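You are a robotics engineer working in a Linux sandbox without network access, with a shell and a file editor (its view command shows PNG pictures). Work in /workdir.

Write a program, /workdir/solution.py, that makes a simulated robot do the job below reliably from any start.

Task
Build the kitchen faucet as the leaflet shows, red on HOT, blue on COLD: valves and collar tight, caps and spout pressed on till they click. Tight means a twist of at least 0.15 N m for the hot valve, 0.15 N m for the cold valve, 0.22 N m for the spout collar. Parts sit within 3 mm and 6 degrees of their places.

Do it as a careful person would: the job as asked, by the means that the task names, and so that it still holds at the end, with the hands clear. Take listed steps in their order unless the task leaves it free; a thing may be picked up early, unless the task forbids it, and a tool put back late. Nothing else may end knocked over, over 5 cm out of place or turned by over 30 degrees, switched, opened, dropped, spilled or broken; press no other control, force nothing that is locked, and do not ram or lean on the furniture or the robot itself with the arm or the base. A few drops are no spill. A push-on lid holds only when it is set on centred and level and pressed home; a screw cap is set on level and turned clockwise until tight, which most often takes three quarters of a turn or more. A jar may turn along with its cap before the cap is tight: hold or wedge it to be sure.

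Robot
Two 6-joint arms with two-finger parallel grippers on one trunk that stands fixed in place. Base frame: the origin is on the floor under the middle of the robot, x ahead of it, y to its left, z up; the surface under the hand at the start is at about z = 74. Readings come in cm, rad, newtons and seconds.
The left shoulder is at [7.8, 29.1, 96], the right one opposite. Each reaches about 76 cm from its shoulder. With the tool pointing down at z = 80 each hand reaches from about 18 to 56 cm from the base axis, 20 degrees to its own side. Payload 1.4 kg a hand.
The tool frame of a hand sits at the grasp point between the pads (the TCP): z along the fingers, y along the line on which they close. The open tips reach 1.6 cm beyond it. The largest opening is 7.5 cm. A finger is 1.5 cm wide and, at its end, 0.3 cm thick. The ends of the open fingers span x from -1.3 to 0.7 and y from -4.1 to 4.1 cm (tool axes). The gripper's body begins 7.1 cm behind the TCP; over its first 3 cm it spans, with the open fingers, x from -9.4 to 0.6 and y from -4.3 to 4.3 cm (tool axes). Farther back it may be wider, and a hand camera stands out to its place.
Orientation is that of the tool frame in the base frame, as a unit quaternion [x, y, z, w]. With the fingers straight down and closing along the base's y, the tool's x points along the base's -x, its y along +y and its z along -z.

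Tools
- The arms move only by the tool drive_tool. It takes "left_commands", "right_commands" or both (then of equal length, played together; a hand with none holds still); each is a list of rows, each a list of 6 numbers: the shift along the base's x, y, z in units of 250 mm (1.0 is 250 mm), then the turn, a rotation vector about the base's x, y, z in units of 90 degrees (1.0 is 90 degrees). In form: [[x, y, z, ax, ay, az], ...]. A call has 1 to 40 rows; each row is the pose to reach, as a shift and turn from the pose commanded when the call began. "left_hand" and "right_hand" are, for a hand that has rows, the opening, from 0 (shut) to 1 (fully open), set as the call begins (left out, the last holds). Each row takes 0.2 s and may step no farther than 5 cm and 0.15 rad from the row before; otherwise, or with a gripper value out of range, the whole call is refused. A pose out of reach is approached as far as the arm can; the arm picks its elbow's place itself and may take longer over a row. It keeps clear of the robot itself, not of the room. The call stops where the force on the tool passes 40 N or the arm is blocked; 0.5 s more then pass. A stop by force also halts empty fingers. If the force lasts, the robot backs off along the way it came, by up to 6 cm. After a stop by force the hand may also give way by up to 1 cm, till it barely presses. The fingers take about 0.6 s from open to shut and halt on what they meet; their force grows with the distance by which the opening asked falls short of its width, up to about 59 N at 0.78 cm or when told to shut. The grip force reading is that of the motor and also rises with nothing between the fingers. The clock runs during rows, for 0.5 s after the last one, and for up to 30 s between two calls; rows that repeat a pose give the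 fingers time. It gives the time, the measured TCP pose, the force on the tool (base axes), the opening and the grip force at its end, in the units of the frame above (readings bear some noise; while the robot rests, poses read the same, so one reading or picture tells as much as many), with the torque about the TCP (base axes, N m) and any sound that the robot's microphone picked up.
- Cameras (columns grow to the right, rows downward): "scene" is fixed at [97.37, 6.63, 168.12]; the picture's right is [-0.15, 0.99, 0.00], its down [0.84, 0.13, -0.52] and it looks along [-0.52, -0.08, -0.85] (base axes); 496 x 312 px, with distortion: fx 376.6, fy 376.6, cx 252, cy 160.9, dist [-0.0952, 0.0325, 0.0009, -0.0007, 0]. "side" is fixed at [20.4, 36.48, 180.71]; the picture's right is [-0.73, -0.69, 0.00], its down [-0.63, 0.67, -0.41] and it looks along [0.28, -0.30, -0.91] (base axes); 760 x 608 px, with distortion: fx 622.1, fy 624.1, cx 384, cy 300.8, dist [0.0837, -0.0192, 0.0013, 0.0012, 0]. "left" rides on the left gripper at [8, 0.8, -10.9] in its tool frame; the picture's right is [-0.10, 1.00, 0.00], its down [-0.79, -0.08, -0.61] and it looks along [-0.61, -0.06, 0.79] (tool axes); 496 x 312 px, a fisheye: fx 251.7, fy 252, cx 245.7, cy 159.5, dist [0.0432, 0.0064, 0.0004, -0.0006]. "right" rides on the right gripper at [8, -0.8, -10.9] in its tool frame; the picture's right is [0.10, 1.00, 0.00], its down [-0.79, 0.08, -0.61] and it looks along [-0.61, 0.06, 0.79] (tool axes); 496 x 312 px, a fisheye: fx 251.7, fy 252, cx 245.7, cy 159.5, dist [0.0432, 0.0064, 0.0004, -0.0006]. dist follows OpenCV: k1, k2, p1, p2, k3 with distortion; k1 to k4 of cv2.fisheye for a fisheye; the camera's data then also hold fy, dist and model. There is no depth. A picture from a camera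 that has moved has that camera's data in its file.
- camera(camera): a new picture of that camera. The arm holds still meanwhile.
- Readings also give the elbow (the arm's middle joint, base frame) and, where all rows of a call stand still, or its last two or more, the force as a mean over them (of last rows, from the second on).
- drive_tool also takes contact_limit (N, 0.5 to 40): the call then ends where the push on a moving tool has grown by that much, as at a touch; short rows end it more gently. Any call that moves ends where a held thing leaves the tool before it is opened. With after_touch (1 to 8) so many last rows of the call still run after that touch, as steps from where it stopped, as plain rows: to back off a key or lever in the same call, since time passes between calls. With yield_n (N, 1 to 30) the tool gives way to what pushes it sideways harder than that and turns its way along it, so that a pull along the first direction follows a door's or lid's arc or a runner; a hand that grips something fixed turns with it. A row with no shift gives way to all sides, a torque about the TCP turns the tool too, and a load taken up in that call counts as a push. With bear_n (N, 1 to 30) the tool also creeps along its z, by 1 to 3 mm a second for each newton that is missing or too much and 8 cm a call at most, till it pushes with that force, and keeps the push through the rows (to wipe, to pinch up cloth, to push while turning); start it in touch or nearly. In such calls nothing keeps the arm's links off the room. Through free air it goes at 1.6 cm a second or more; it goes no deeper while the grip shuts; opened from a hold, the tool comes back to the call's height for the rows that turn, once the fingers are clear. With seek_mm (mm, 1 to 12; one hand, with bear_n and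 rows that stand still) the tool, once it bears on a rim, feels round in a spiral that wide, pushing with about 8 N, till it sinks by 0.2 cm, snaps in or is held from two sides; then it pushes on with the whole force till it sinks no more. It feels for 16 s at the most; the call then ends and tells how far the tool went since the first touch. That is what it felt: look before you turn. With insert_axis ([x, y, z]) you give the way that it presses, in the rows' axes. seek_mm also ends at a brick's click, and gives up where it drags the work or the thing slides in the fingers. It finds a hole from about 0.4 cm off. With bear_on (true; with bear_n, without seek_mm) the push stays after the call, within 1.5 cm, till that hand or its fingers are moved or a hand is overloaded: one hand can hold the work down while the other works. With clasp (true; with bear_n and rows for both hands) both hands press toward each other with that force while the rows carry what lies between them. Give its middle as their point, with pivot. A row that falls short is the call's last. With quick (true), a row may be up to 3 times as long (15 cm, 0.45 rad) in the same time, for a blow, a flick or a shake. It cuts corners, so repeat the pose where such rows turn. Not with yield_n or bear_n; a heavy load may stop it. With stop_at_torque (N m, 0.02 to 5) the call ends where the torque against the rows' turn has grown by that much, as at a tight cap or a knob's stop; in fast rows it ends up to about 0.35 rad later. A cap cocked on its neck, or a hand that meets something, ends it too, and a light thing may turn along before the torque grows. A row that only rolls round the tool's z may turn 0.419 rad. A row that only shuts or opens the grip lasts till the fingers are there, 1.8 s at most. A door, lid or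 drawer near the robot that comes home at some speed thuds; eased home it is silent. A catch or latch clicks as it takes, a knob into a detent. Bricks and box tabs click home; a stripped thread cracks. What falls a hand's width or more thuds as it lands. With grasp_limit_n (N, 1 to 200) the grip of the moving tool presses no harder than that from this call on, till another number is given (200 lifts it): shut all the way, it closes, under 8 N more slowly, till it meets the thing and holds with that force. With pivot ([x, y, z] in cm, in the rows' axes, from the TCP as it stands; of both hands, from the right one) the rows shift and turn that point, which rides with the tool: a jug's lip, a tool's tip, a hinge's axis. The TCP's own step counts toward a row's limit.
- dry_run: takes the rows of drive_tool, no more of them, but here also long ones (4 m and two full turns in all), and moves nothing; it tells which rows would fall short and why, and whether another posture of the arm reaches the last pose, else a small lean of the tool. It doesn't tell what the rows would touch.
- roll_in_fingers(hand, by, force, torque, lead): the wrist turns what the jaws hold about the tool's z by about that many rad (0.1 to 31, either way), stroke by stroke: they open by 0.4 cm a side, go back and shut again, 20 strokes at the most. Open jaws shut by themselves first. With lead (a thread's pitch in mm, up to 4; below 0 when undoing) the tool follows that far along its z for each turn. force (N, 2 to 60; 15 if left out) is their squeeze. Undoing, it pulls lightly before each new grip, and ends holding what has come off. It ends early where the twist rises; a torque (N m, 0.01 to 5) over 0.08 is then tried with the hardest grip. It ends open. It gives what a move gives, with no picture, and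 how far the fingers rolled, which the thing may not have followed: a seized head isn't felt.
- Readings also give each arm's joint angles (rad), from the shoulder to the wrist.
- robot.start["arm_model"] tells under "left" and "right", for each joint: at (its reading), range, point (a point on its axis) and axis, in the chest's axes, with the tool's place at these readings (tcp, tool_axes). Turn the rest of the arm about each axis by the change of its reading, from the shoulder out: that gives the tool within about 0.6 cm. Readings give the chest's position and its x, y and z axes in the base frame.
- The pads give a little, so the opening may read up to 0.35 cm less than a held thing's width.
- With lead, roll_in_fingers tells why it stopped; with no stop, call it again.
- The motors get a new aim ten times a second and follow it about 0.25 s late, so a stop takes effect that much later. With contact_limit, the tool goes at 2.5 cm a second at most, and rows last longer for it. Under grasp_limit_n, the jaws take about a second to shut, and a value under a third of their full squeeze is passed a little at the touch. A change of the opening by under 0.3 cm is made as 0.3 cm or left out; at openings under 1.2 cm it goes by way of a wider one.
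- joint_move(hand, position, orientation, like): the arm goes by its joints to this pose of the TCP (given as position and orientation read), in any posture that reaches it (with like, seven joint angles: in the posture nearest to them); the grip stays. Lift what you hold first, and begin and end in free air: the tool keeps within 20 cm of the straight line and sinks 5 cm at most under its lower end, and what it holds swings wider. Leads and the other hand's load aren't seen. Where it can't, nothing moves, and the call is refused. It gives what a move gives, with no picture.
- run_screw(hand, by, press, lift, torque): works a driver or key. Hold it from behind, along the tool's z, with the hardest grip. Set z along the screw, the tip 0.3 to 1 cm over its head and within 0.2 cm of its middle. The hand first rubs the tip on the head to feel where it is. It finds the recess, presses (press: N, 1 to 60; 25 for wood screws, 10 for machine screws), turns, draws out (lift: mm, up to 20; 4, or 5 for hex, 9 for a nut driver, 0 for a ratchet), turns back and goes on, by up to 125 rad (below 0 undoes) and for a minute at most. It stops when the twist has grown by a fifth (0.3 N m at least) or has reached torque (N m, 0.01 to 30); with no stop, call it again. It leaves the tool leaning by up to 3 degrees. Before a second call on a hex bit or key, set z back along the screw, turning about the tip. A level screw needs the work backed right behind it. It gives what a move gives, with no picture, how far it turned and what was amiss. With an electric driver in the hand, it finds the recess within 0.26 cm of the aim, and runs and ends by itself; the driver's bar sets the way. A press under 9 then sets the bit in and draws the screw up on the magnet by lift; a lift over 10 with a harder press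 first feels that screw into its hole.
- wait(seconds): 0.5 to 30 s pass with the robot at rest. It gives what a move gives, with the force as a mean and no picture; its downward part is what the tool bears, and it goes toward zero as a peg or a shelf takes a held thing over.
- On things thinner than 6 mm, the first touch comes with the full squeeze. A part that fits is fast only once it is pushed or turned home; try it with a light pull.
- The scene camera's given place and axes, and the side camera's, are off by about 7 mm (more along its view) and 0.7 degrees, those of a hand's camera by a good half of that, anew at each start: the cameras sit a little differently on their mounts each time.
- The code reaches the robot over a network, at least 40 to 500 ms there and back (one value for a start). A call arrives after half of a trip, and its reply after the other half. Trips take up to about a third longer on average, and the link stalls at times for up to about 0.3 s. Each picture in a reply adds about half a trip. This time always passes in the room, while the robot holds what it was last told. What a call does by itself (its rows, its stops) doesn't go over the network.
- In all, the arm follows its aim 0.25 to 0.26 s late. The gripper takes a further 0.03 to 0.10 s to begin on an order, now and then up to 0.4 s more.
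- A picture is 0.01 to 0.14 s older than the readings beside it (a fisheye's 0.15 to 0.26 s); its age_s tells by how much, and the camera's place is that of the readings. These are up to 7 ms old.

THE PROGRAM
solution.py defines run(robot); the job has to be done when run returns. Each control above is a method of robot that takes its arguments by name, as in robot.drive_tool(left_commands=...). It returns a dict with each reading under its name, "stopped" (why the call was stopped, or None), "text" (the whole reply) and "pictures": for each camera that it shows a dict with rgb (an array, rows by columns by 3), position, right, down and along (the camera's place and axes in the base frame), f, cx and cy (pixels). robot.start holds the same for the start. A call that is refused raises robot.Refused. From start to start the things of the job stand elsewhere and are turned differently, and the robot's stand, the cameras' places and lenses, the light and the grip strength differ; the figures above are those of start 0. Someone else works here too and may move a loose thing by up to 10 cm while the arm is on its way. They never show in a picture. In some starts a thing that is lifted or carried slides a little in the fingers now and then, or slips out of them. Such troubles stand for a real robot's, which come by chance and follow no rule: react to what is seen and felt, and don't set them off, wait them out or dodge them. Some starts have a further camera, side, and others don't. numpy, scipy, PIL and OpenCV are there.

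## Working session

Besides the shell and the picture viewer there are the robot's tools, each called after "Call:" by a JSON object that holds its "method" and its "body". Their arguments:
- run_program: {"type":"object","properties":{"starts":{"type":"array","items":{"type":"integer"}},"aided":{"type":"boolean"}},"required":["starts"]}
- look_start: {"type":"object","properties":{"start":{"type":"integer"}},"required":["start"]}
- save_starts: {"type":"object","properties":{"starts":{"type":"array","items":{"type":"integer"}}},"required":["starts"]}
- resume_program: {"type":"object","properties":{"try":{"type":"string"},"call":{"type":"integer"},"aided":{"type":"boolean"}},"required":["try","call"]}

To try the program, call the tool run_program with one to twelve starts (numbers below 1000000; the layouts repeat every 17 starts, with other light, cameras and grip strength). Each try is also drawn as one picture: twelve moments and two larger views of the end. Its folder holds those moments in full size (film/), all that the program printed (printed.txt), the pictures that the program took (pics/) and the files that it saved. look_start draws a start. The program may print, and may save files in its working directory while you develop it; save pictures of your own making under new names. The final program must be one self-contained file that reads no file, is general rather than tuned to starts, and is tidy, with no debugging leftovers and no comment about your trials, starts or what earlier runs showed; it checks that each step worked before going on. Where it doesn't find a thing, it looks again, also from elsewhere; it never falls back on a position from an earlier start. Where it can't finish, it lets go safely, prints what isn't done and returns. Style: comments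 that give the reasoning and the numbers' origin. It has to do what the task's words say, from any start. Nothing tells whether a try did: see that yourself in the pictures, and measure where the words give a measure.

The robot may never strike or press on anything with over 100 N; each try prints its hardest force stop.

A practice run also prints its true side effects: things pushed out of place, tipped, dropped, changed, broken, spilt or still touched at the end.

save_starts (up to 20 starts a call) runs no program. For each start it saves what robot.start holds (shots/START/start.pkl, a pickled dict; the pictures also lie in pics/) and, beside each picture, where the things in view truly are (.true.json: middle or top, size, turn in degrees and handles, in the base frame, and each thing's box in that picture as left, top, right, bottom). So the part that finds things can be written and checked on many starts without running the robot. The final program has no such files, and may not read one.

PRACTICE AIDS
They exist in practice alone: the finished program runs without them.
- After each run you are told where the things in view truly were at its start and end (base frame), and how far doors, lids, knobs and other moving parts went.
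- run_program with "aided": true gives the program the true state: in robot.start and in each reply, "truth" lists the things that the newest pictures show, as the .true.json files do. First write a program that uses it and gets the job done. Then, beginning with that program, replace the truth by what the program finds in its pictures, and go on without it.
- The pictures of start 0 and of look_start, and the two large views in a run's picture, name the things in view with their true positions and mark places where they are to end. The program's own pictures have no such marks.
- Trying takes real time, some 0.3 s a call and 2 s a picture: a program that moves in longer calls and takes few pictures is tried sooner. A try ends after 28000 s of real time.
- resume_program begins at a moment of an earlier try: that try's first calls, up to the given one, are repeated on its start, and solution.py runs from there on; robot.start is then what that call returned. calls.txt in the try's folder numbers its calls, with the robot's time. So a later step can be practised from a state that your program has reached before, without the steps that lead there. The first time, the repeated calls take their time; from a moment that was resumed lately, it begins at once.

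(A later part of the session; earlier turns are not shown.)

```bash
cd /workdir; wc -l src/*.py dev/*.py; ls runs | tail -20; cat src/10_geo.py src/20_arm.py
```

```text
   161 src/10_geo.py
   150 src/20_arm.py
   150 src/30_plan.py
    95 src/40_see.py
   371 src/45_fit.py
    83 src/50_faucet.py
   101 src/55_parts.py
   202 src/60_scene.py
   208 src/65_grips.py
   217 src/70_crew.py
   124 src/75_hands.py
   265 src/80_fit_in.py
   158 src/85_job.py
    98 dev/ba.py
   110 dev/base.py
    29 dev/bias.py
    25 dev/col.py
    36 dev/col2.py
    30 dev/col3.py
    17 dev/e1.py
    23 dev/e2.py
    28 dev/e3.py
     7 dev/e4.py
    13 dev/e5.py
    19 dev/e6.py
     4 dev/ed.py
    25 dev/em.py
    32 dev/exp.py
    21 dev/f1.py
    12 dev/f2.py
    13 dev/f3.py
     5 dev/f4.py
    12 dev/f5.py
    25 dev/f6.py
    28 dev/f7.py
    38 dev/fing.py
    41 dev/fing2.py
     3 dev/g1.py
    22 dev/g2.py
     2 dev/g3.py
     5 dev/g4.py
    10 dev/g5.py
   116 dev/h.py
    24 dev/lay.py
    24 dev/p1.py
     8 dev/p2.py
    14 dev/p3.py
    53 dev/prof.py
    28 dev/prof2.py
    37 dev/rec.py
    11 dev/t1.py
    20 dev/t10.py
    13 dev/t2.py
    16 dev/t3.py
    14 dev/t4.py
    14 dev/t5.py
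    15 dev/t6.py
    11 dev/t7.py
    31 dev/t8.py
    13 dev/t9.py
   113 dev/x.py
  3593 total
025_start3
025_start4
025_start5
025_start6
026_start0
026_start1
026_start10
026_start2
026_start3
026_start4
026_start5
026_start6
027_start0
027_start2
027_start3
027_start4
027_start5
027_start6
027_start7
027_start8
import contextlib
import copy
import functools
import itertools
import math
from collections import Counter

import cv2
import numpy as np
from scipy import ndimage
from scipy.optimize import least_squares
from scipy.spatial.transform import Rotation

TABLE = 74.0
UP = np.array([0.0, 0.0, 1.0])
X, Y, Z = 0, 1, 2


# ------------------------------------------------------------------ poses
# A pose is a 4 x 4 matrix. Most helpers also take stacks of them.

def unit(v):
    v = np.asarray(v, float)
    return v / (np.linalg.norm(v, axis=-1, keepdims=True) + 1e-12)


def shift(x=0.0, y=0.0, z=0.0):
    x, y, z = np.broadcast_arrays(x, y, z)
    T = np.tile(np.eye(4), x.shape + (1, 1))
    T[..., 0, 3], T[..., 1, 3], T[..., 2, 3] = x, y, z
    return T


def spin(axis, angle):
    angle = np.asarray(angle, float)
    T = np.tile(np.eye(4), angle.shape + (1, 1))
    i, j = (axis + 1) % 3, (axis + 2) % 3
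    T[..., i, i] = T[..., j, j] = np.cos(angle)
    T[..., j, i], T[..., i, j] = np.sin(angle), -np.sin(angle)
    return T


def frame(position, rotvec=(0.0, 0.0, 0.0)):
    T = shift(*position)
    T[:3, :3] = cv2.Rodrigues(np.array(rotvec, float))[0]
    return T


def place_of(T):
    return T[..., :3, 3]


def rotvec_between(A, B):
    """The turn, about the base's axes, that takes pose A to pose B."""
    return Rotation.from_matrix(B[..., :3, :3] @ np.swapaxes(A[..., :3, :3], -1, -2)).as_rotvec()


def angle_between(A, B):
    return np.arccos(np.clip(((A[..., :3, :3] * B[..., :3, :3]).sum((-1, -2)) - 1) / 2, -1, 1))


def inverse(T):
    return np.linalg.inv(T)


def carry(T, points):
    """Points given in frame T, in the frame that T is given in."""
    return np.asarray(points, float) @ np.swapaxes(T[..., :3, :3], -1, -2) + (
        T[:3, 3] if T.ndim == 2 else T[..., None, :3, 3])


def moved(T, step, rotvec=(0.0, 0.0, 0.0)):
    """Pose T shifted along, and turned in place about, the base's axes."""
    return frame(place_of(T) + step, rotvec) @ shift(*-place_of(T)) @ T


def raised(T, height):
    return shift(z=height) @ T


def backed(T, way):
    """Tool pose T drawn back along its fingers."""
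    return T @ shift(z=-way)


def wrap(angle, period=2 * math.pi):
    return (angle + period / 2) % period - period / 2


def heading(v):
    return math.atan2(v[1], v[0])


def distance(a, b):
    return float(np.linalg.norm(np.asarray(a, float) - b))


def turned_like(goal, pose, period):
    """The goal, turned about its axis by whole periods (by any angle if that is 0) to be most like pose."""
    relative = inverse(goal) @ pose
    angle = math.atan2(relative[1, 0] - relative[0, 1], relative[0, 0] + relative[1, 1])
    return goal @ spin(Z, angle - (wrap(angle, period) if period else 0.0))


DOWN = np.diag([-1.0, 1.0, -1.0, 1.0])


def pointing(azimuth, tilt):
    """Tool with its fingers down, leaning by tilt toward azimuth, camera on the other side."""
    return spin(Z, azimuth) @ spin(Y, -np.asarray(tilt, float)) @ DOWN


# ------------------------------------------------------------------ arm geometry
# Lengths and ranges are those of robot.start["arm_model"], without its dummy joint.

SIDES = {"left": 1.0, "right": -1.0}
JOINT_RANGE = np.array([[-2.583, 3.019], [-1.536, 2.059], [0.035, 3.054],
                        [-1.536, 1.536], [0.035, 3.107], [-2.059, 2.059]])
UPPER_ARM, FOREARM, FOREARM_BEND = 26.4, math.hypot(24.5, 6.0), math.atan2(6.0, 24.5)
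WRIST_LINK = 7.4
WRIST_TO_TCP = np.array([4.4, 0.0, 16.63])


def arm_base(side):
    return np.array([6.0, 30.0 * side, 96.0])


def forearm_link(side, q):
    """Frame of the forearm, at the elbow."""
    return (shift(*arm_base(side)) @ spin(Z, -side * q[..., 0]) @ shift(2.0) @ spin(Y, q[..., 1])
            @ shift(z=UPPER_ARM) @ spin(Y, q[..., 2] - math.pi / 2))


def wrist_link(side, q):
    """Frame of the link between the wrist's pitch and yaw joints, at the yaw joint."""
    return forearm_link(side, q) @ shift(24.5, 0.0, 6.0) @ spin(Y, q[..., 3] - math.pi / 2) @ shift(z=-WRIST_LINK)


def forward(side, q):
    return (wrist_link(side, q) @ spin(X, side * (q[..., 4] - math.pi / 2))
            @ spin(Z, side * q[..., 5]) @ DOWN @ shift(*WRIST_TO_TCP))


def solve_joints(side, T):
    """Elbow-up joint angles for tool pose T, and how many cm the arm could still stretch."""
    wrist = place_of(T) - T[..., :3, :3] @ WRIST_TO_TCP - arm_base(side)
    azimuth = np.arctan2(wrist[..., 1], wrist[..., 0])
    hand = spin(Z, -azimuth) @ T @ DOWN
    yaw = -np.arcsin(np.clip(hand[..., 1, 2], -1, 1))
    pitch = np.arctan2(hand[..., 0, 2], hand[..., 2, 2])
    rest = spin(X, -yaw) @ spin(Y, -pitch) @ hand
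    roll = np.arctan2(rest[..., 1, 0], rest[..., 0, 0])
    out = np.hypot(wrist[..., 0], wrist[..., 1]) - 2.0 + WRIST_LINK * np.sin(pitch)
    up = wrist[..., 2] + WRIST_LINK * np.cos(pitch)
    span = np.hypot(out, up)
    bend = np.arccos(np.clip((span ** 2 - UPPER_ARM ** 2 - FOREARM ** 2) / (2 * UPPER_ARM * FOREARM), -1, 1))
    shoulder = np.arctan2(out, up) - np.arctan2(FOREARM * np.sin(bend), UPPER_ARM + FOREARM * np.cos(bend))
    elbow = bend + FOREARM_BEND
    q = np.stack([-side * azimuth, shoulder, elbow, pitch - shoulder - elbow + math.pi,
                  side * yaw + math.pi / 2, side * roll], -1)
    return q, UPPER_ARM + FOREARM - span


# ------------------------------------------------------------------ moving an arm

FULL_OPENING = 7.5
EMPTY = 0.12      # fingers that shut closer than this hold nothing
# Set-up errors of an arm, as one vector: joint zero offsets (degrees), sag of the joints
# under the arm's weight (degrees at full lever), shift (cm) and turn (degrees) of its camera.
OFFSETS, SAG, CAMERA_SHIFT, CAMERA_TURN = slice(0, 6), slice(6, 10), slice(10, 13), slice(13, 16)
ERROR_SPREAD = np.r_[[1.5] * 6, [0.4] * 4, 0.25, 0.25, 0.45, [0.4] * 3]


def joint_errors(q, errors):
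    """True minus read joint angles."""
    upper = q[..., 1]
    fore = upper + q[..., 2] - math.pi / 2
    hand = fore + q[..., 3] - math.pi / 2
    # Horizontal levers (cm) of the three links, weighted by the mass that each joint bears.
    r1, r2, r3 = UPPER_ARM * np.sin(upper), 24.5 * np.cos(fore) + 6 * np.sin(fore), -12 * np.sin(hand)
    load = np.stack([(r1 + 0.7 * r2 + 0.3 * r3) / 30, (r2 + 0.5 * r3) / 25, r3 / 12,
                     np.cos(q[..., 4]) * np.cos(hand)], -1)
    degrees = errors[OFFSETS] + np.zeros_like(q)
    degrees[..., 1:5] += errors[SAG] * load
    return np.radians(degrees)


class Setback(Exception):
    """Something didn't go as planned, and the step has to be taken up anew."""


class Rig:
    """Makes the robot's calls and keeps its latest readings."""

    def __init__(self, robot):
        self.robot, self.readings, self.clicks = robot, robot.start, 0

    def call(self, name, **arguments):
        try:
            reply = getattr(self.robot, name)(**arguments)
        except self.robot.Refused as refusal:
            raise Setback(f"a call was refused: {refusal}") from refusal
        if "clock" in reply:
            self.readings = reply
        self.clicks += any("heard" in line and ("snap" in line or "click" in line) for line in reply["text"].splitlines())
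        return reply


class Arm:
    """One arm. Its methods take and give true poses; the readings' errors are dealt with here."""

    def __init__(self, rig, name):
        self.rig, self.name, self.side = rig, name, SIDES[name]
        self.errors, self.fingertips = np.zeros(len(ERROR_SPREAD)), None
        self.aim = self.read_pose()          # the pose last commanded, as the robot reckons it
        self.opening = self.width
        self.held = self.grip = None         # the part in the hand, with its pose in the tool frame, and how it is held
        self.slipped = False                 # whether that part has been felt to leave it
        camera = rig.robot.start["pictures"][name]
        axes = np.array([camera["right"], camera["down"], camera["along"]], float).T
        self.given_mount = inverse(self.aim) @ frame(camera["position"], Rotation.from_matrix(axes).as_rotvec())

    def reading(self, what):
        return self.rig.readings[f"{self.name}_{what}"]

    def read_pose(self):
        return frame(self.reading("position"), Rotation.from_quat(self.reading("orientation")).as_rotvec())

    def to_true(self, T):
        q = solve_joints(self.side, T)[0]
        return forward(self.side, q + joint_errors(q, self.errors))

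    def to_read(self, T):
        q = solve_joints(self.side, T)[0]
        return forward(self.side, q - joint_errors(q, self.errors))

    @property
    def pose(self):
        return self.to_true(self.read_pose())

    @property
    def mount(self):
        """The camera's pose in the tool frame."""
        return self.given_mount @ frame(self.errors[CAMERA_SHIFT], np.radians(self.errors[CAMERA_TURN]))

    @property
    def width(self):
        return self.reading("gripper_width")

    def holding(self):
        """The held part, where it is in the room."""
        return Thing(self.held.shape, self.pose @ self.held.pose)

    def room(self, T):
        """How far (rad) poses are from the arm's limits; 10 cm of stretch count as one rad."""
        q, stretch = solve_joints(self.side, T)
        q = q - joint_errors(q, self.errors)
        inside = np.minimum(q - JOINT_RANGE[:, 0], JOINT_RANGE[:, 1] - q).min(-1)
        return np.minimum(inside, stretch / 10)

    def rows(self, poses):
        steps = (place_of(poses) - place_of(self.aim)) / 25
        return np.c_[steps, rotvec_between(self.aim, poses) / (math.pi / 2)].tolist()

    def send(self, poses, opening=None, **how):
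        """One drive_tool call through these read poses. Tells whether it got to the last."""
        how[f"{self.name}_commands"] = self.rows(poses)
        if opening is not None:
            self.opening = min(opening, FULL_OPENING)
            how[f"{self.name}_hand"] = self.opening / FULL_OPENING
        reply = self.rig.call("drive_tool", **how)
        if self.held is not None and "left the tool" in (reply["stopped"] or ""):
            self.slipped = True
        # After a stop or a pose out of reach, the robot goes on from where it is.
        self.aim = self.read_pose() if reply["stopped"] or "out of reach" in reply["text"] else poses[-1]
        return not reply["stopped"] and distance(place_of(self.aim), place_of(poses[-1])) < 1.0

    def drive(self, goals, step=3.0, turn=0.12, rest=0, **how):
        """Go through the true poses in straight lines, by step cm and turn rad a row at most."""
        poses, last = [], self.aim
        for goal in self.to_read(np.reshape(goals, (-1, 4, 4))):
            way, about = place_of(goal) - place_of(last), rotvec_between(last, goal)
            count = max(1, math.ceil(max(np.linalg.norm(way) / step, np.linalg.norm(about) / turn)))
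            poses += [moved(last, way * k / count, about * k / count) for k in range(1, count + 1)]
            last = goal
        poses = np.array(poses + [last] * rest)
        while len(poses):
            # A row's turn is counted from the call's start, so keep that under half a turn.
            too_far = np.linalg.norm(rotvec_between(self.aim, poses[:40]), axis=1) > 2.8
            count = int(np.argmax(too_far)) if too_far.any() else 40
            if not self.send(poses[:count], **how):
                return False
            poses = poses[count:]
        return True

    def hold_still(self, rows, **how):
        return self.send(np.tile(self.aim, (rows, 1, 1)), **how)

    def nudge(self, way, about=(0.0, 0.0, 0.0), **how):
        """Move from the commanded pose, so that the joints' lag is kept as it is."""
        return self.drive(moved(self.to_true(self.aim), way, about), **how)

    def settle(self, goal, within=0.06):
        """Take out the millimetres by which the sticking joints rest off their aim, sideways
        above all. Tells whether the hand is then at the goal, or something holds it off."""
        for _ in range(6):
            way, about = place_of(goal) - place_of(self.pose), rotvec_between(self.pose, goal)
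            if np.linalg.norm(way * [1, 1, 0.4]) < within or distance(place_of(self.aim), place_of(self.read_pose())) > 0.9:
                break
            self.nudge(0.6 * way, 0.6 * about * (np.linalg.norm(about) > 0.015))
        return distance(place_of(self.pose), place_of(goal)) < 0.3
```

```bash
cd /workdir; cat src/55_parts.py src/60_scene.py
```

```text
# ------------------------------------------------------------------ the loose parts

# A part's frame has its origin in the middle of its foot and its z upward, as it is built in.
# Its shape (cm) was measured in close pictures.

def lying(height, tilt=math.pi / 2):
    """A part's pose at rest on level 0, its foot's middle at height, tilted toward x."""
    return shift(z=height) @ spin(Y, tilt)


def upside_down(length):
    return lying(length, math.pi)


PATTERN_HEIGHTS = np.array([0.25, 0.45, 1.1, 2.0, 3.0, 4.5])


class Kind(Shape):
    """One kind of part. It can rest standing or in the given poses, and looks the same after a
    turn by period about its axis. Edge fits of it usually find that share of its edges."""

    def __init__(self, name, pieces, rests, usual, period=0.0):
        self.name, self.usual, self.period = name, usual, period
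        axis = np.arange(-14, 4, 0.2)
        points = np.stack(np.meshgrid(axis, axis[axis > -4], np.arange(0.1, 18, 0.2)), -1).reshape(-1, 3)
        self.body = points[np.any([piece.contains(points) for piece in pieces], axis=0)]
        middle = (self.body.min(0) + self.body.max(0)) / 2
        super().__init__(pieces, middle, np.linalg.norm(self.body - middle, axis=1).max())
        self.rests = [shift(*-carry(rest, self.middle)[:2]) @ rest for rest in [np.eye(4)] + rests]

    def pattern(self, rest):
        """Pattern rows for the part at rest: its colours inside of it, and not in a rim round it."""
        axis = np.arange(-round(self.size + 1.5), round(self.size + 1.5) + 0.1, CELL)
        heights = PATTERN_HEIGHTS[PATTERN_HEIGHTS < carry(rest, self.body)[:, 2].max()]
        grid = np.stack(np.meshgrid(axis, axis, heights, indexing="ij"), -1)
        local, material = carry(inverse(rest), grid), np.full(grid.shape[:3], -1)
        for piece in self.pieces:
            inside = piece.contains(local)
            material[inside] = piece.material_at(local[inside])
        away = ndimage.distance_transform_edt((material < 0).all(-1), CELL)
        rim = grid[(away > 0.4) & (away < 1.3)].reshape(-1, 3)
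        material[material == MIRROR] = -1 if abs(rest[2, 2]) > 0.9 else PALE
        materials, counts = np.unique(material[(material >= 0) & (material != BORE)], return_counts=True)
        rows = []
        for each, share in zip(materials, np.sqrt(counts) / np.sqrt(counts).sum()):
            mine = grid[material == each]
            for points, weight in ((mine, share), (rim[np.isin(rim[:, 2], mine[:, 2])], -share)):
                rows.append(np.c_[points, np.tile([each, weight / len(points)], (len(points), 1))])
        return np.concatenate(rows)

    def yaws(self, rest):
        """The turns about the vertical that make a difference in this rest."""
        upright = abs(rest[2, 2]) > 0.99
        return np.arange(0, max(self.period if upright else 2 * math.pi, 0.1) - 0.01, math.radians(15))


def all_of(material, corners):
    return [(r, z, material) for r, z in corners]


def valve(name, colour):
    corners = np.arange(6) * math.pi / 3 + math.pi / 6
    return Kind(name, [
        Lathe(all_of(BRASS, [(0, 0), (0.82, 0), (0.82, 0.77)])),
        Prism(1.5 * np.c_[np.cos(corners), np.sin(corners)], 0.77, 2.32, BRASS),
        Lathe([(0.97, 2.32, BRASS), (0.97, 2.7, colour)] + all_of(BRASS, [
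            (0.97, 3.4), (0.82, 3.7), (0.35, 3.7), (0.35, 6.7), (0, 6.7)]))], [lying(1.3)], 0.5, math.pi / 3)


def cap(name, colour, usual):
    outline = all_of(colour, [(0, 0), (0.97, 0), (0.97, 1.17), (0, 1.5)])
    return Kind(name, [Lathe(outline)], [lying(0.97)], usual)


WASHER = Kind("washer", [Lathe(all_of(BLACK, [(0, 0), (0.92, 0)]) + all_of(BRASS, [
    (0.92, 0.38), (0.92, 0.52), (0.27, 0.52), (0.27, 2.8), (0, 2.8)]))], [lying(1.03, math.radians(106))], 0.55)
# Of a washer in its dark seat only the stem shows, and not by its colour.
WASHER_STEM = Shape([Lathe(all_of(PALE, [(0.27, 0.52), (0.27, 2.8), (0, 2.8)]))], WASHER.middle, WASHER.size)
HOT_VALVE, COLD_VALVE = valve("hot valve", RED), valve("cold valve", BLUE)
SHROUD = Kind("shroud", [Lathe(all_of(MIRROR, [(1.9, 0), (2.1, 0)]) + all_of(PALE, [
    (2.1, 3.78), (1.52, 4.68), (1.2, 5.2), (0.42, 5.2), (0.42, 4.9)]))],
    [lying(2.1), upside_down(5.2)], 0.43)
BALL = [(0.38, 2.06), (0.62, 2.38), (0.62, 2.78), (0.3, 3.0), (0, 3.0)]
BAR = all_of(PALE, [(r, -z) for r, z in BALL[::-1]] + BALL)
HANDLE = Kind("handle", [Lathe(all_of(PALE, [(0.44, 0.3), (0.44, 0), (1.18, 0), (1.18, 1.6), (0.44, 1.6), (0.44, 1.3)]))]
              + [Lathe(BAR, shift(z=0.8) @ spin(axis, math.pi / 2)) for axis in (X, Y)], [], 0.38, math.pi / 2)
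HOT_CAP, COLD_CAP = cap("hot cap", RED, 0.75), cap("cold cap", BLUE, 0.52)
SEAL = Kind("seal", [Lathe(all_of(BLACK, [(1.07, 0.25), (1.07, 0), (1.7, 0), (1.7, 0.5), (1.07, 0.5), (1.07, 0.25)]))], [], 0.6)
COLLAR = Kind("collar", [Lathe([(0.95, 1.0, BORE)] + all_of(PALE, [
    (0.95, 0), (1.6, 0), (1.7, 0.07), (1.7, 1.58), (1.62, 1.65), (1.62, 2.53), (1.62, 4.65), (1.47, 4.8)])
    + [(0.85, 4.8, BORE), (0.85, 3.8)])], [lying(1.7), upside_down(4.8)], 0.38)
ARC_HEIGHT, ARC_RADIUS = 10.7, 5.5
SPOUT = Kind("spout", [
    Lathe([(0, 0, BRASS), (0.75, 0, BRASS), (0.75, 0.4, BLACK), (0.75, 0.9, BRASS)] + all_of(PALE, [
        (0.75, 2.2), (1.1, 2.2), (1.1, 3.0), (0.9, 3.0), (0.9, ARC_HEIGHT)])),
    Bend((-ARC_RADIUS, 0, ARC_HEIGHT), ARC_RADIUS, 0.9),
    Lathe(all_of(PALE, [(0, 8.7), (1.1, 8.7), (1.1, 10.2), (0.9, 10.2), (0.9, ARC_HEIGHT)]), shift(-2 * ARC_RADIUS))],
    [shift(z=1.0) @ spin(X, side * math.pi / 2) for side in (-1, 1)], 0.4, 2 * math.pi)
PARTS = [WASHER, WASHER, HOT_VALVE, COLD_VALVE, SHROUD, SHROUD, HANDLE, HANDLE, HOT_CAP, COLD_CAP, SEAL, COLLAR, SPOUT]


# ------------------------------------------------------------------ the scene

# The faucet is screwed to the table, so the table's edges, the walls at its left and back and
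# the counter at its right, with the groceries on that, are measured from it.
TABLE_TOP = block(shift(7.0), 34.5, 48.5, 70.0, TABLE)
SURROUNDINGS = [block(shift(y=69.5), 80, 20, 0, 200), block(shift(63.0), 20, 80, 0, 200),
                block(shift(y=-69.5), 80, 20, 0, 92), block(shift(y=-77.0), 80, 20, 0, 112)]
FAUCET_STEPS = [block(np.eye(4), 5, 15, TABLE, BLOCK_TOP), DECK]
FAUCET_PIPES = [drum(pipe.pose, pipe.corners[1, 0], DECK_TOP, pipe.corners[:, 1].max()) for pipe in PIPES]
FAUCET_BRACKETS = block(np.eye(4), 1.3, 17.6, TABLE, 75.0)
BOARD_TOP = 75.0
SOCKET = shift(6.4, -3.0)
SPOUT_BOARD = [block(np.eye(4), 10, 7.5, TABLE, BOARD_TOP), drum(SOCKET, 1.5, BOARD_TOP, 77.2),
               block(shift(-5.8, 4.3), 2.3, 1.5, BOARD_TOP, 75.6)]
VALVE_BOARD = [block(np.eye(4), 4, 7, TABLE, BOARD_TOP)] + [drum(shift(y=y), 0.3, BOARD_TOP, 76.4) for y in (-3.5, 3.5)]
# The leaflet is an A3 sheet that leans back from its lower edge.
LEAFLET_LEAN = math.radians(27)
LEAFLET = Solid(shift(z=TABLE) @ spin(Y, LEAFLET_LEAN) @ shift(4.0, 0, 14.85), (4.0, 21.0, 14.85))
UNDER_LEAFLET = block(shift(15.0), 15, 21, 0, 1)
LEAFLET_PATTERN = np.concatenate(
    [patch(0, 20.5, TABLE + up, TOP, -0.25, at=(up * math.tan(LEAFLET_LEAN) + 0.3, 0)) for up in (0.5, 2.0, 4.0, 8.0)]
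    + [patch(0.75, 20.5, TABLE, TOP, 0.7, at=(-1.25, 0))]
    + [patch(0.5, 0.75, TABLE + 0.5, TOP, 0.15, at=(0.5, y)) for y in (-22.25, 22.25)])
HALF_TURN = np.radians(np.arange(-90, 90, 3))


def over(solids, places, margin=0.0):
    """Which places (x, y) lie over or under one of the solids, or within margin of that."""
    points = np.concatenate([places[..., :2], 0 * places[..., :1]], -1)
    result = np.zeros(places.shape[:-1], bool)
    for solid in solids:
        result |= Solid(solid.pose, (*solid.half[:2], 1000), solid.is_round).gap(points) < margin
    return result


def board_pattern(board):
    half_x, half_y = board[0].half[:2]
    return np.r_[patch(half_x - 0.25, half_y - 0.25, BOARD_TOP, WOOD, 1.0),
                 patch(half_x + 1.5, half_y + 1.5, BOARD_TOP, WOOD, -0.8, hole=(half_x + 0.4, half_y + 0.4))]


def band_colour(valve):
    """How red (above 0) or blue (below 0) the pictures of its fits show a valve's band."""
    total = 0
    for fit in valve.fits:
        facing = heading(carry(inverse(fit.pose), place_of(fit.picture.pose))) + np.linspace(-0.9, 0.9, 7)
        band = [(0.97 * math.cos(angle), 0.97 * math.sin(angle), z) for angle in facing for z in (2.85, 3.05, 3.25)]
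        total = total + np.sort(sample(fit.picture.materials, fit.picture.project(carry(fit.pose, band))), 0)[-10:].mean(0)
    return (total[RED] - total[BLUE]) / len(valve.fits)


class Scene:
    """Where the faucet, the boards, the leaflet and the parts are."""

    def __init__(self, faucet_pose):
        self.faucet, self.hot_is_left = Thing(FAUCET, faucet_pose), True
        self.spout_board = self.valve_board = self.leaflet = None
        self.loose, self.built = [], []
        self.lost = []       # parts that have gone from where they were last known to be

    def find_hot_side(self, pictures):
        """A red band round its foot marks the HOT seat, a blue one the COLD."""
        ring = np.array([(1.65 * math.cos(angle), 1.65 * math.sin(angle), z)
                         for angle in np.arange(0, 6.2, 0.3) for z in (78.5, 78.7, 78.9)])
        redness = 0
        for picture, side in itertools.product(pictures, (1, -1)):
            shares = sample(picture.materials, picture.project(carry(self.faucet.pose @ shift(y=side * SEAT_Y), ring))).sum(0)
            redness += side * (shares[RED] - shares[BLUE])
        self.hot_is_left = redness >= 0

    def front(self):
        """The faucet's frame, turned so that HOT is toward y and the spout toward -x."""
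        return self.faucet.pose @ spin(Z, 0.0 if self.hot_is_left else math.pi)

    def whole(self):
        """The faucet with the parts that are built in."""
        parts = [Thing(part.shape, inverse(self.faucet.pose) @ part.pose) for part in self.built]
        return Thing(Shape(FAUCET.pieces + parts, FAUCET.middle, FAUCET.size), self.faucet.pose)

    def missing(self):
        """The kinds of the parts that are neither built in nor known to be somewhere."""
        return list((Counter(PARTS) - Counter(part.shape for part in self.loose + self.built)).elements())

    def rested(self, part):
        """The part tilted into its nearest rest, unless it leans on something."""
        axis = part.pose[:3, 2]
        lean = min((math.acos(rest[2, 2]) - math.acos(np.clip(axis[2], -1, 1)) for rest in part.shape.rests), key=abs)
        if abs(lean) < 0.15 and part.shape is not SPOUT and np.ptp(self.ground(carry(part.pose, part.shape.body))) == 0:
            part.pose = frame(part.middle, lean * unit(np.cross(UP, axis))) @ shift(*-part.middle) @ part.pose
        return part

    def on_faucet(self, solids):
        return placed(self.faucet.pose, solids)

    def fixtures(self):
        return (self.on_faucet(FAUCET_STEPS + FAUCET_PIPES + [FAUCET_BRACKETS] + SURROUNDINGS) + placed(self.leaflet, [LEAFLET])
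                + placed(self.spout_board, SPOUT_BOARD) + placed(self.valve_board, VALVE_BOARD))

    def hiding(self):
        """The larger things that a part may be hidden behind."""
        return (self.on_faucet(FAUCET_STEPS + FAUCET_PIPES) + placed(self.leaflet, [LEAFLET])
                + placed(self.spout_board, SPOUT_BOARD[1:2]) + [PLATFORM] + self.built)

    def trust(self, eye, points):
        """Hidden points tell nothing; those seen against anything but the table or a board, little."""
        ground = eye + (points - eye) * ((eye[2] - TABLE) / (eye[2] - points[:, 2:]))
        calm = over(self.on_faucet([TABLE_TOP]), ground, -0.5) & ~hidden(eye, ground, self.hiding())
        trust = np.ones(len(points))
        trust[~calm] = 0.15 * ~hidden(eye, points[~calm], self.hiding())
        return trust

    def ground(self, places):
        """The height of what a part would rest on at these places."""
        height = np.full(places.shape[:-1], TABLE)
        for solid in (placed(self.spout_board, SPOUT_BOARD[:1]) + placed(self.valve_board, VALVE_BOARD[:1])
                      + self.on_faucet(FAUCET_STEPS)):
            height[over([solid], places)] = solid.pose[2, 3] + solid.half[2]
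        return height

    def table_span(self):
        return carry(self.faucet.pose, [(-29, -50, 0), (32, 50, 0)])[:, :2]

    def free_table(self, pictures):
        """An overview of the table, and which of its places a board or the leaflet may be at."""
        steps = self.on_faucet(FAUCET_STEPS)
        view = Overview(pictures, *self.table_span(), trust=lambda eye, points: ~hidden(eye, points, steps))
        return view, over(self.on_faucet([TABLE_TOP]), view.grid, -3) & ~over(steps, view.grid, 3)

    def find_spout_board(self, view, free):
        board = view.best(board_pattern(SPOUT_BOARD), HALF_TURN, free, 0.55)
        self.spout_board = self.spout_board if board is None else board

    def find_fixtures(self, pictures):
        """Find the boards and the leaflet. Their patterns score about 0.85 where they are."""
        view, free = self.free_table(pictures)
        self.find_spout_board(view, free)
        free &= ~over(placed(self.spout_board, SPOUT_BOARD), view.grid, 3)
        self.valve_board = view.best(board_pattern(VALVE_BOARD), HALF_TURN, free, 0.5)
        free &= over(self.on_faucet([block(shift(26.0), 20, 50, 0, 1)]), view.grid)
        self.leaflet = view.best(LEAFLET_PATTERN, HALF_TURN / 2, free, 0.6)

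    def guesses(self, pictures, kinds, span, most):
        """Parts at rest in the places whose colours suit each kind best."""
        view = Overview(pictures, *span, ground=self.ground, trust=self.trust)
        anywhere = (over(self.on_faucet([TABLE_TOP]), view.grid, 0.5) & ~over(self.on_faucet(FAUCET_PIPES), view.grid, 0.5)
                    ) * np.where(over(self.on_faucet([DECK, FAUCET_BRACKETS]), view.grid, 1.0), 0.5, 1.0)
        guesses = []
        for kind in dict.fromkeys(kinds):
            # The leaflet's edge looks like chrome, but no part's middle comes that close to it.
            odds = anywhere * ~over(placed(self.leaflet, [UNDER_LEAFLET]), view.grid, 0.4 * np.ptp(kind.body[:, 1]))
            for rest in kind.rests:
                pattern, yaws = kind.pattern(rest), kind.yaws(rest)
                scores = np.array([view.match(pattern, yaw) for yaw in yaws]) * odds
                best = scores.max(0)
                peaks = np.argwhere((best == ndimage.maximum_filter(best, 17)) & (best > 0.08))
                for i, j in sorted(peaks.tolist(), key=lambda peak: -best[tuple(peak)])[:most]:
                    place = shift(*view.grid[i, j], view.ground[i, j]) @ spin(Z, yaws[scores[:, i, j].argmax()])
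                    guesses.append(Thing(kind, place @ rest))
                    if kind is COLLAR and abs(rest[2, 2]) < 0.5:      # only its edges tell end from end
                        guesses.append(Thing(kind, place @ spin(Z, math.pi) @ rest))
        if SPOUT in kinds and self.spout_board is not None:     # its chrome hardly shows, but its socket is known
            guesses += [Thing(SPOUT, self.spout_board @ spin(Z, yaw) @ raised(SOCKET, BOARD_TOP)) for yaw in (0, math.pi)]
        return guesses

    def examined(self, guess, pictures):
        """The guess as the three pictures that show it best make it out, with a rating of about
        1 if it is right and under 0.6 if it is wrong."""
        kind, hiding = guess.shape, self.hiding()
        points = carry(guess.pose, kind.body[::len(kind.body) // 40])
        worth = [(sample(p.free, p.project(points)) * ~hidden(place_of(p.pose), points, hiding)).mean() ** 2
                 / distance(place_of(p.pose), guess.middle) for p in pictures]
        pictures = [pictures[k] for k in np.argsort(worth)[::-1][:3] if worth[k] > 0.4 * max(worth)]
        shifts, turns = (0.6, 0.6, 0.15), (0.03, 0.03, 0.15)
        first = guess.fit(pictures[0], shifts, turns, hiding) if pictures else None
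        if first is None or first.support < 0.45 * kind.usual:
            return guess
        part = guess.located(pictures, spread_of(shifts, turns), hiding)
        if np.ptp(self.ground(points)) > 0 and part.support > 0.3 * kind.usual:      # it may lean on a step
            leaning = part.located(pictures, spread_of(0.4, 0.2), hiding)
            part = leaning if leaning.support > 1.05 * part.support else part
        part.rating = part.support / kind.usual
        if kind in (HOT_VALVE, COLD_VALVE) and part.fits:
            part.rating *= ramp(band_colour(part) * (1 if kind is HOT_VALVE else -1), -0.05, 0.08)
        return self.rested(part)

    def find_parts(self, pictures, span):
        """Add the best rated parts of the missing kinds to the loose ones, no two in one place."""
        parts = [self.examined(guess, pictures) for guess in self.guesses(pictures, self.missing(), span, 6)]
        for part in sorted(parts, key=lambda part: -part.rating):
            if part.rating > 0.55 and part.shape in self.missing() and not any(overlap(part, other) for other in self.built):
                rivals = [other for other in self.loose if overlap(part, other)]
                if all(other.shape is not part.shape and other.rating < part.rating for other in rivals):
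                    self.loose = [other for other in self.loose if other not in rivals] + [part]
        self.lost = [part for part in self.lost if part.shape in self.missing()]


def overlap(one, two):
    """Whether two parts would fill the same room."""
    return any(b.contains(carry(a.pose, a.shape.body[::7])).mean() > 0.08 for a, b in ((one, two), (two, one))) \
        or distance(one.middle, two.middle) < 1.2
```

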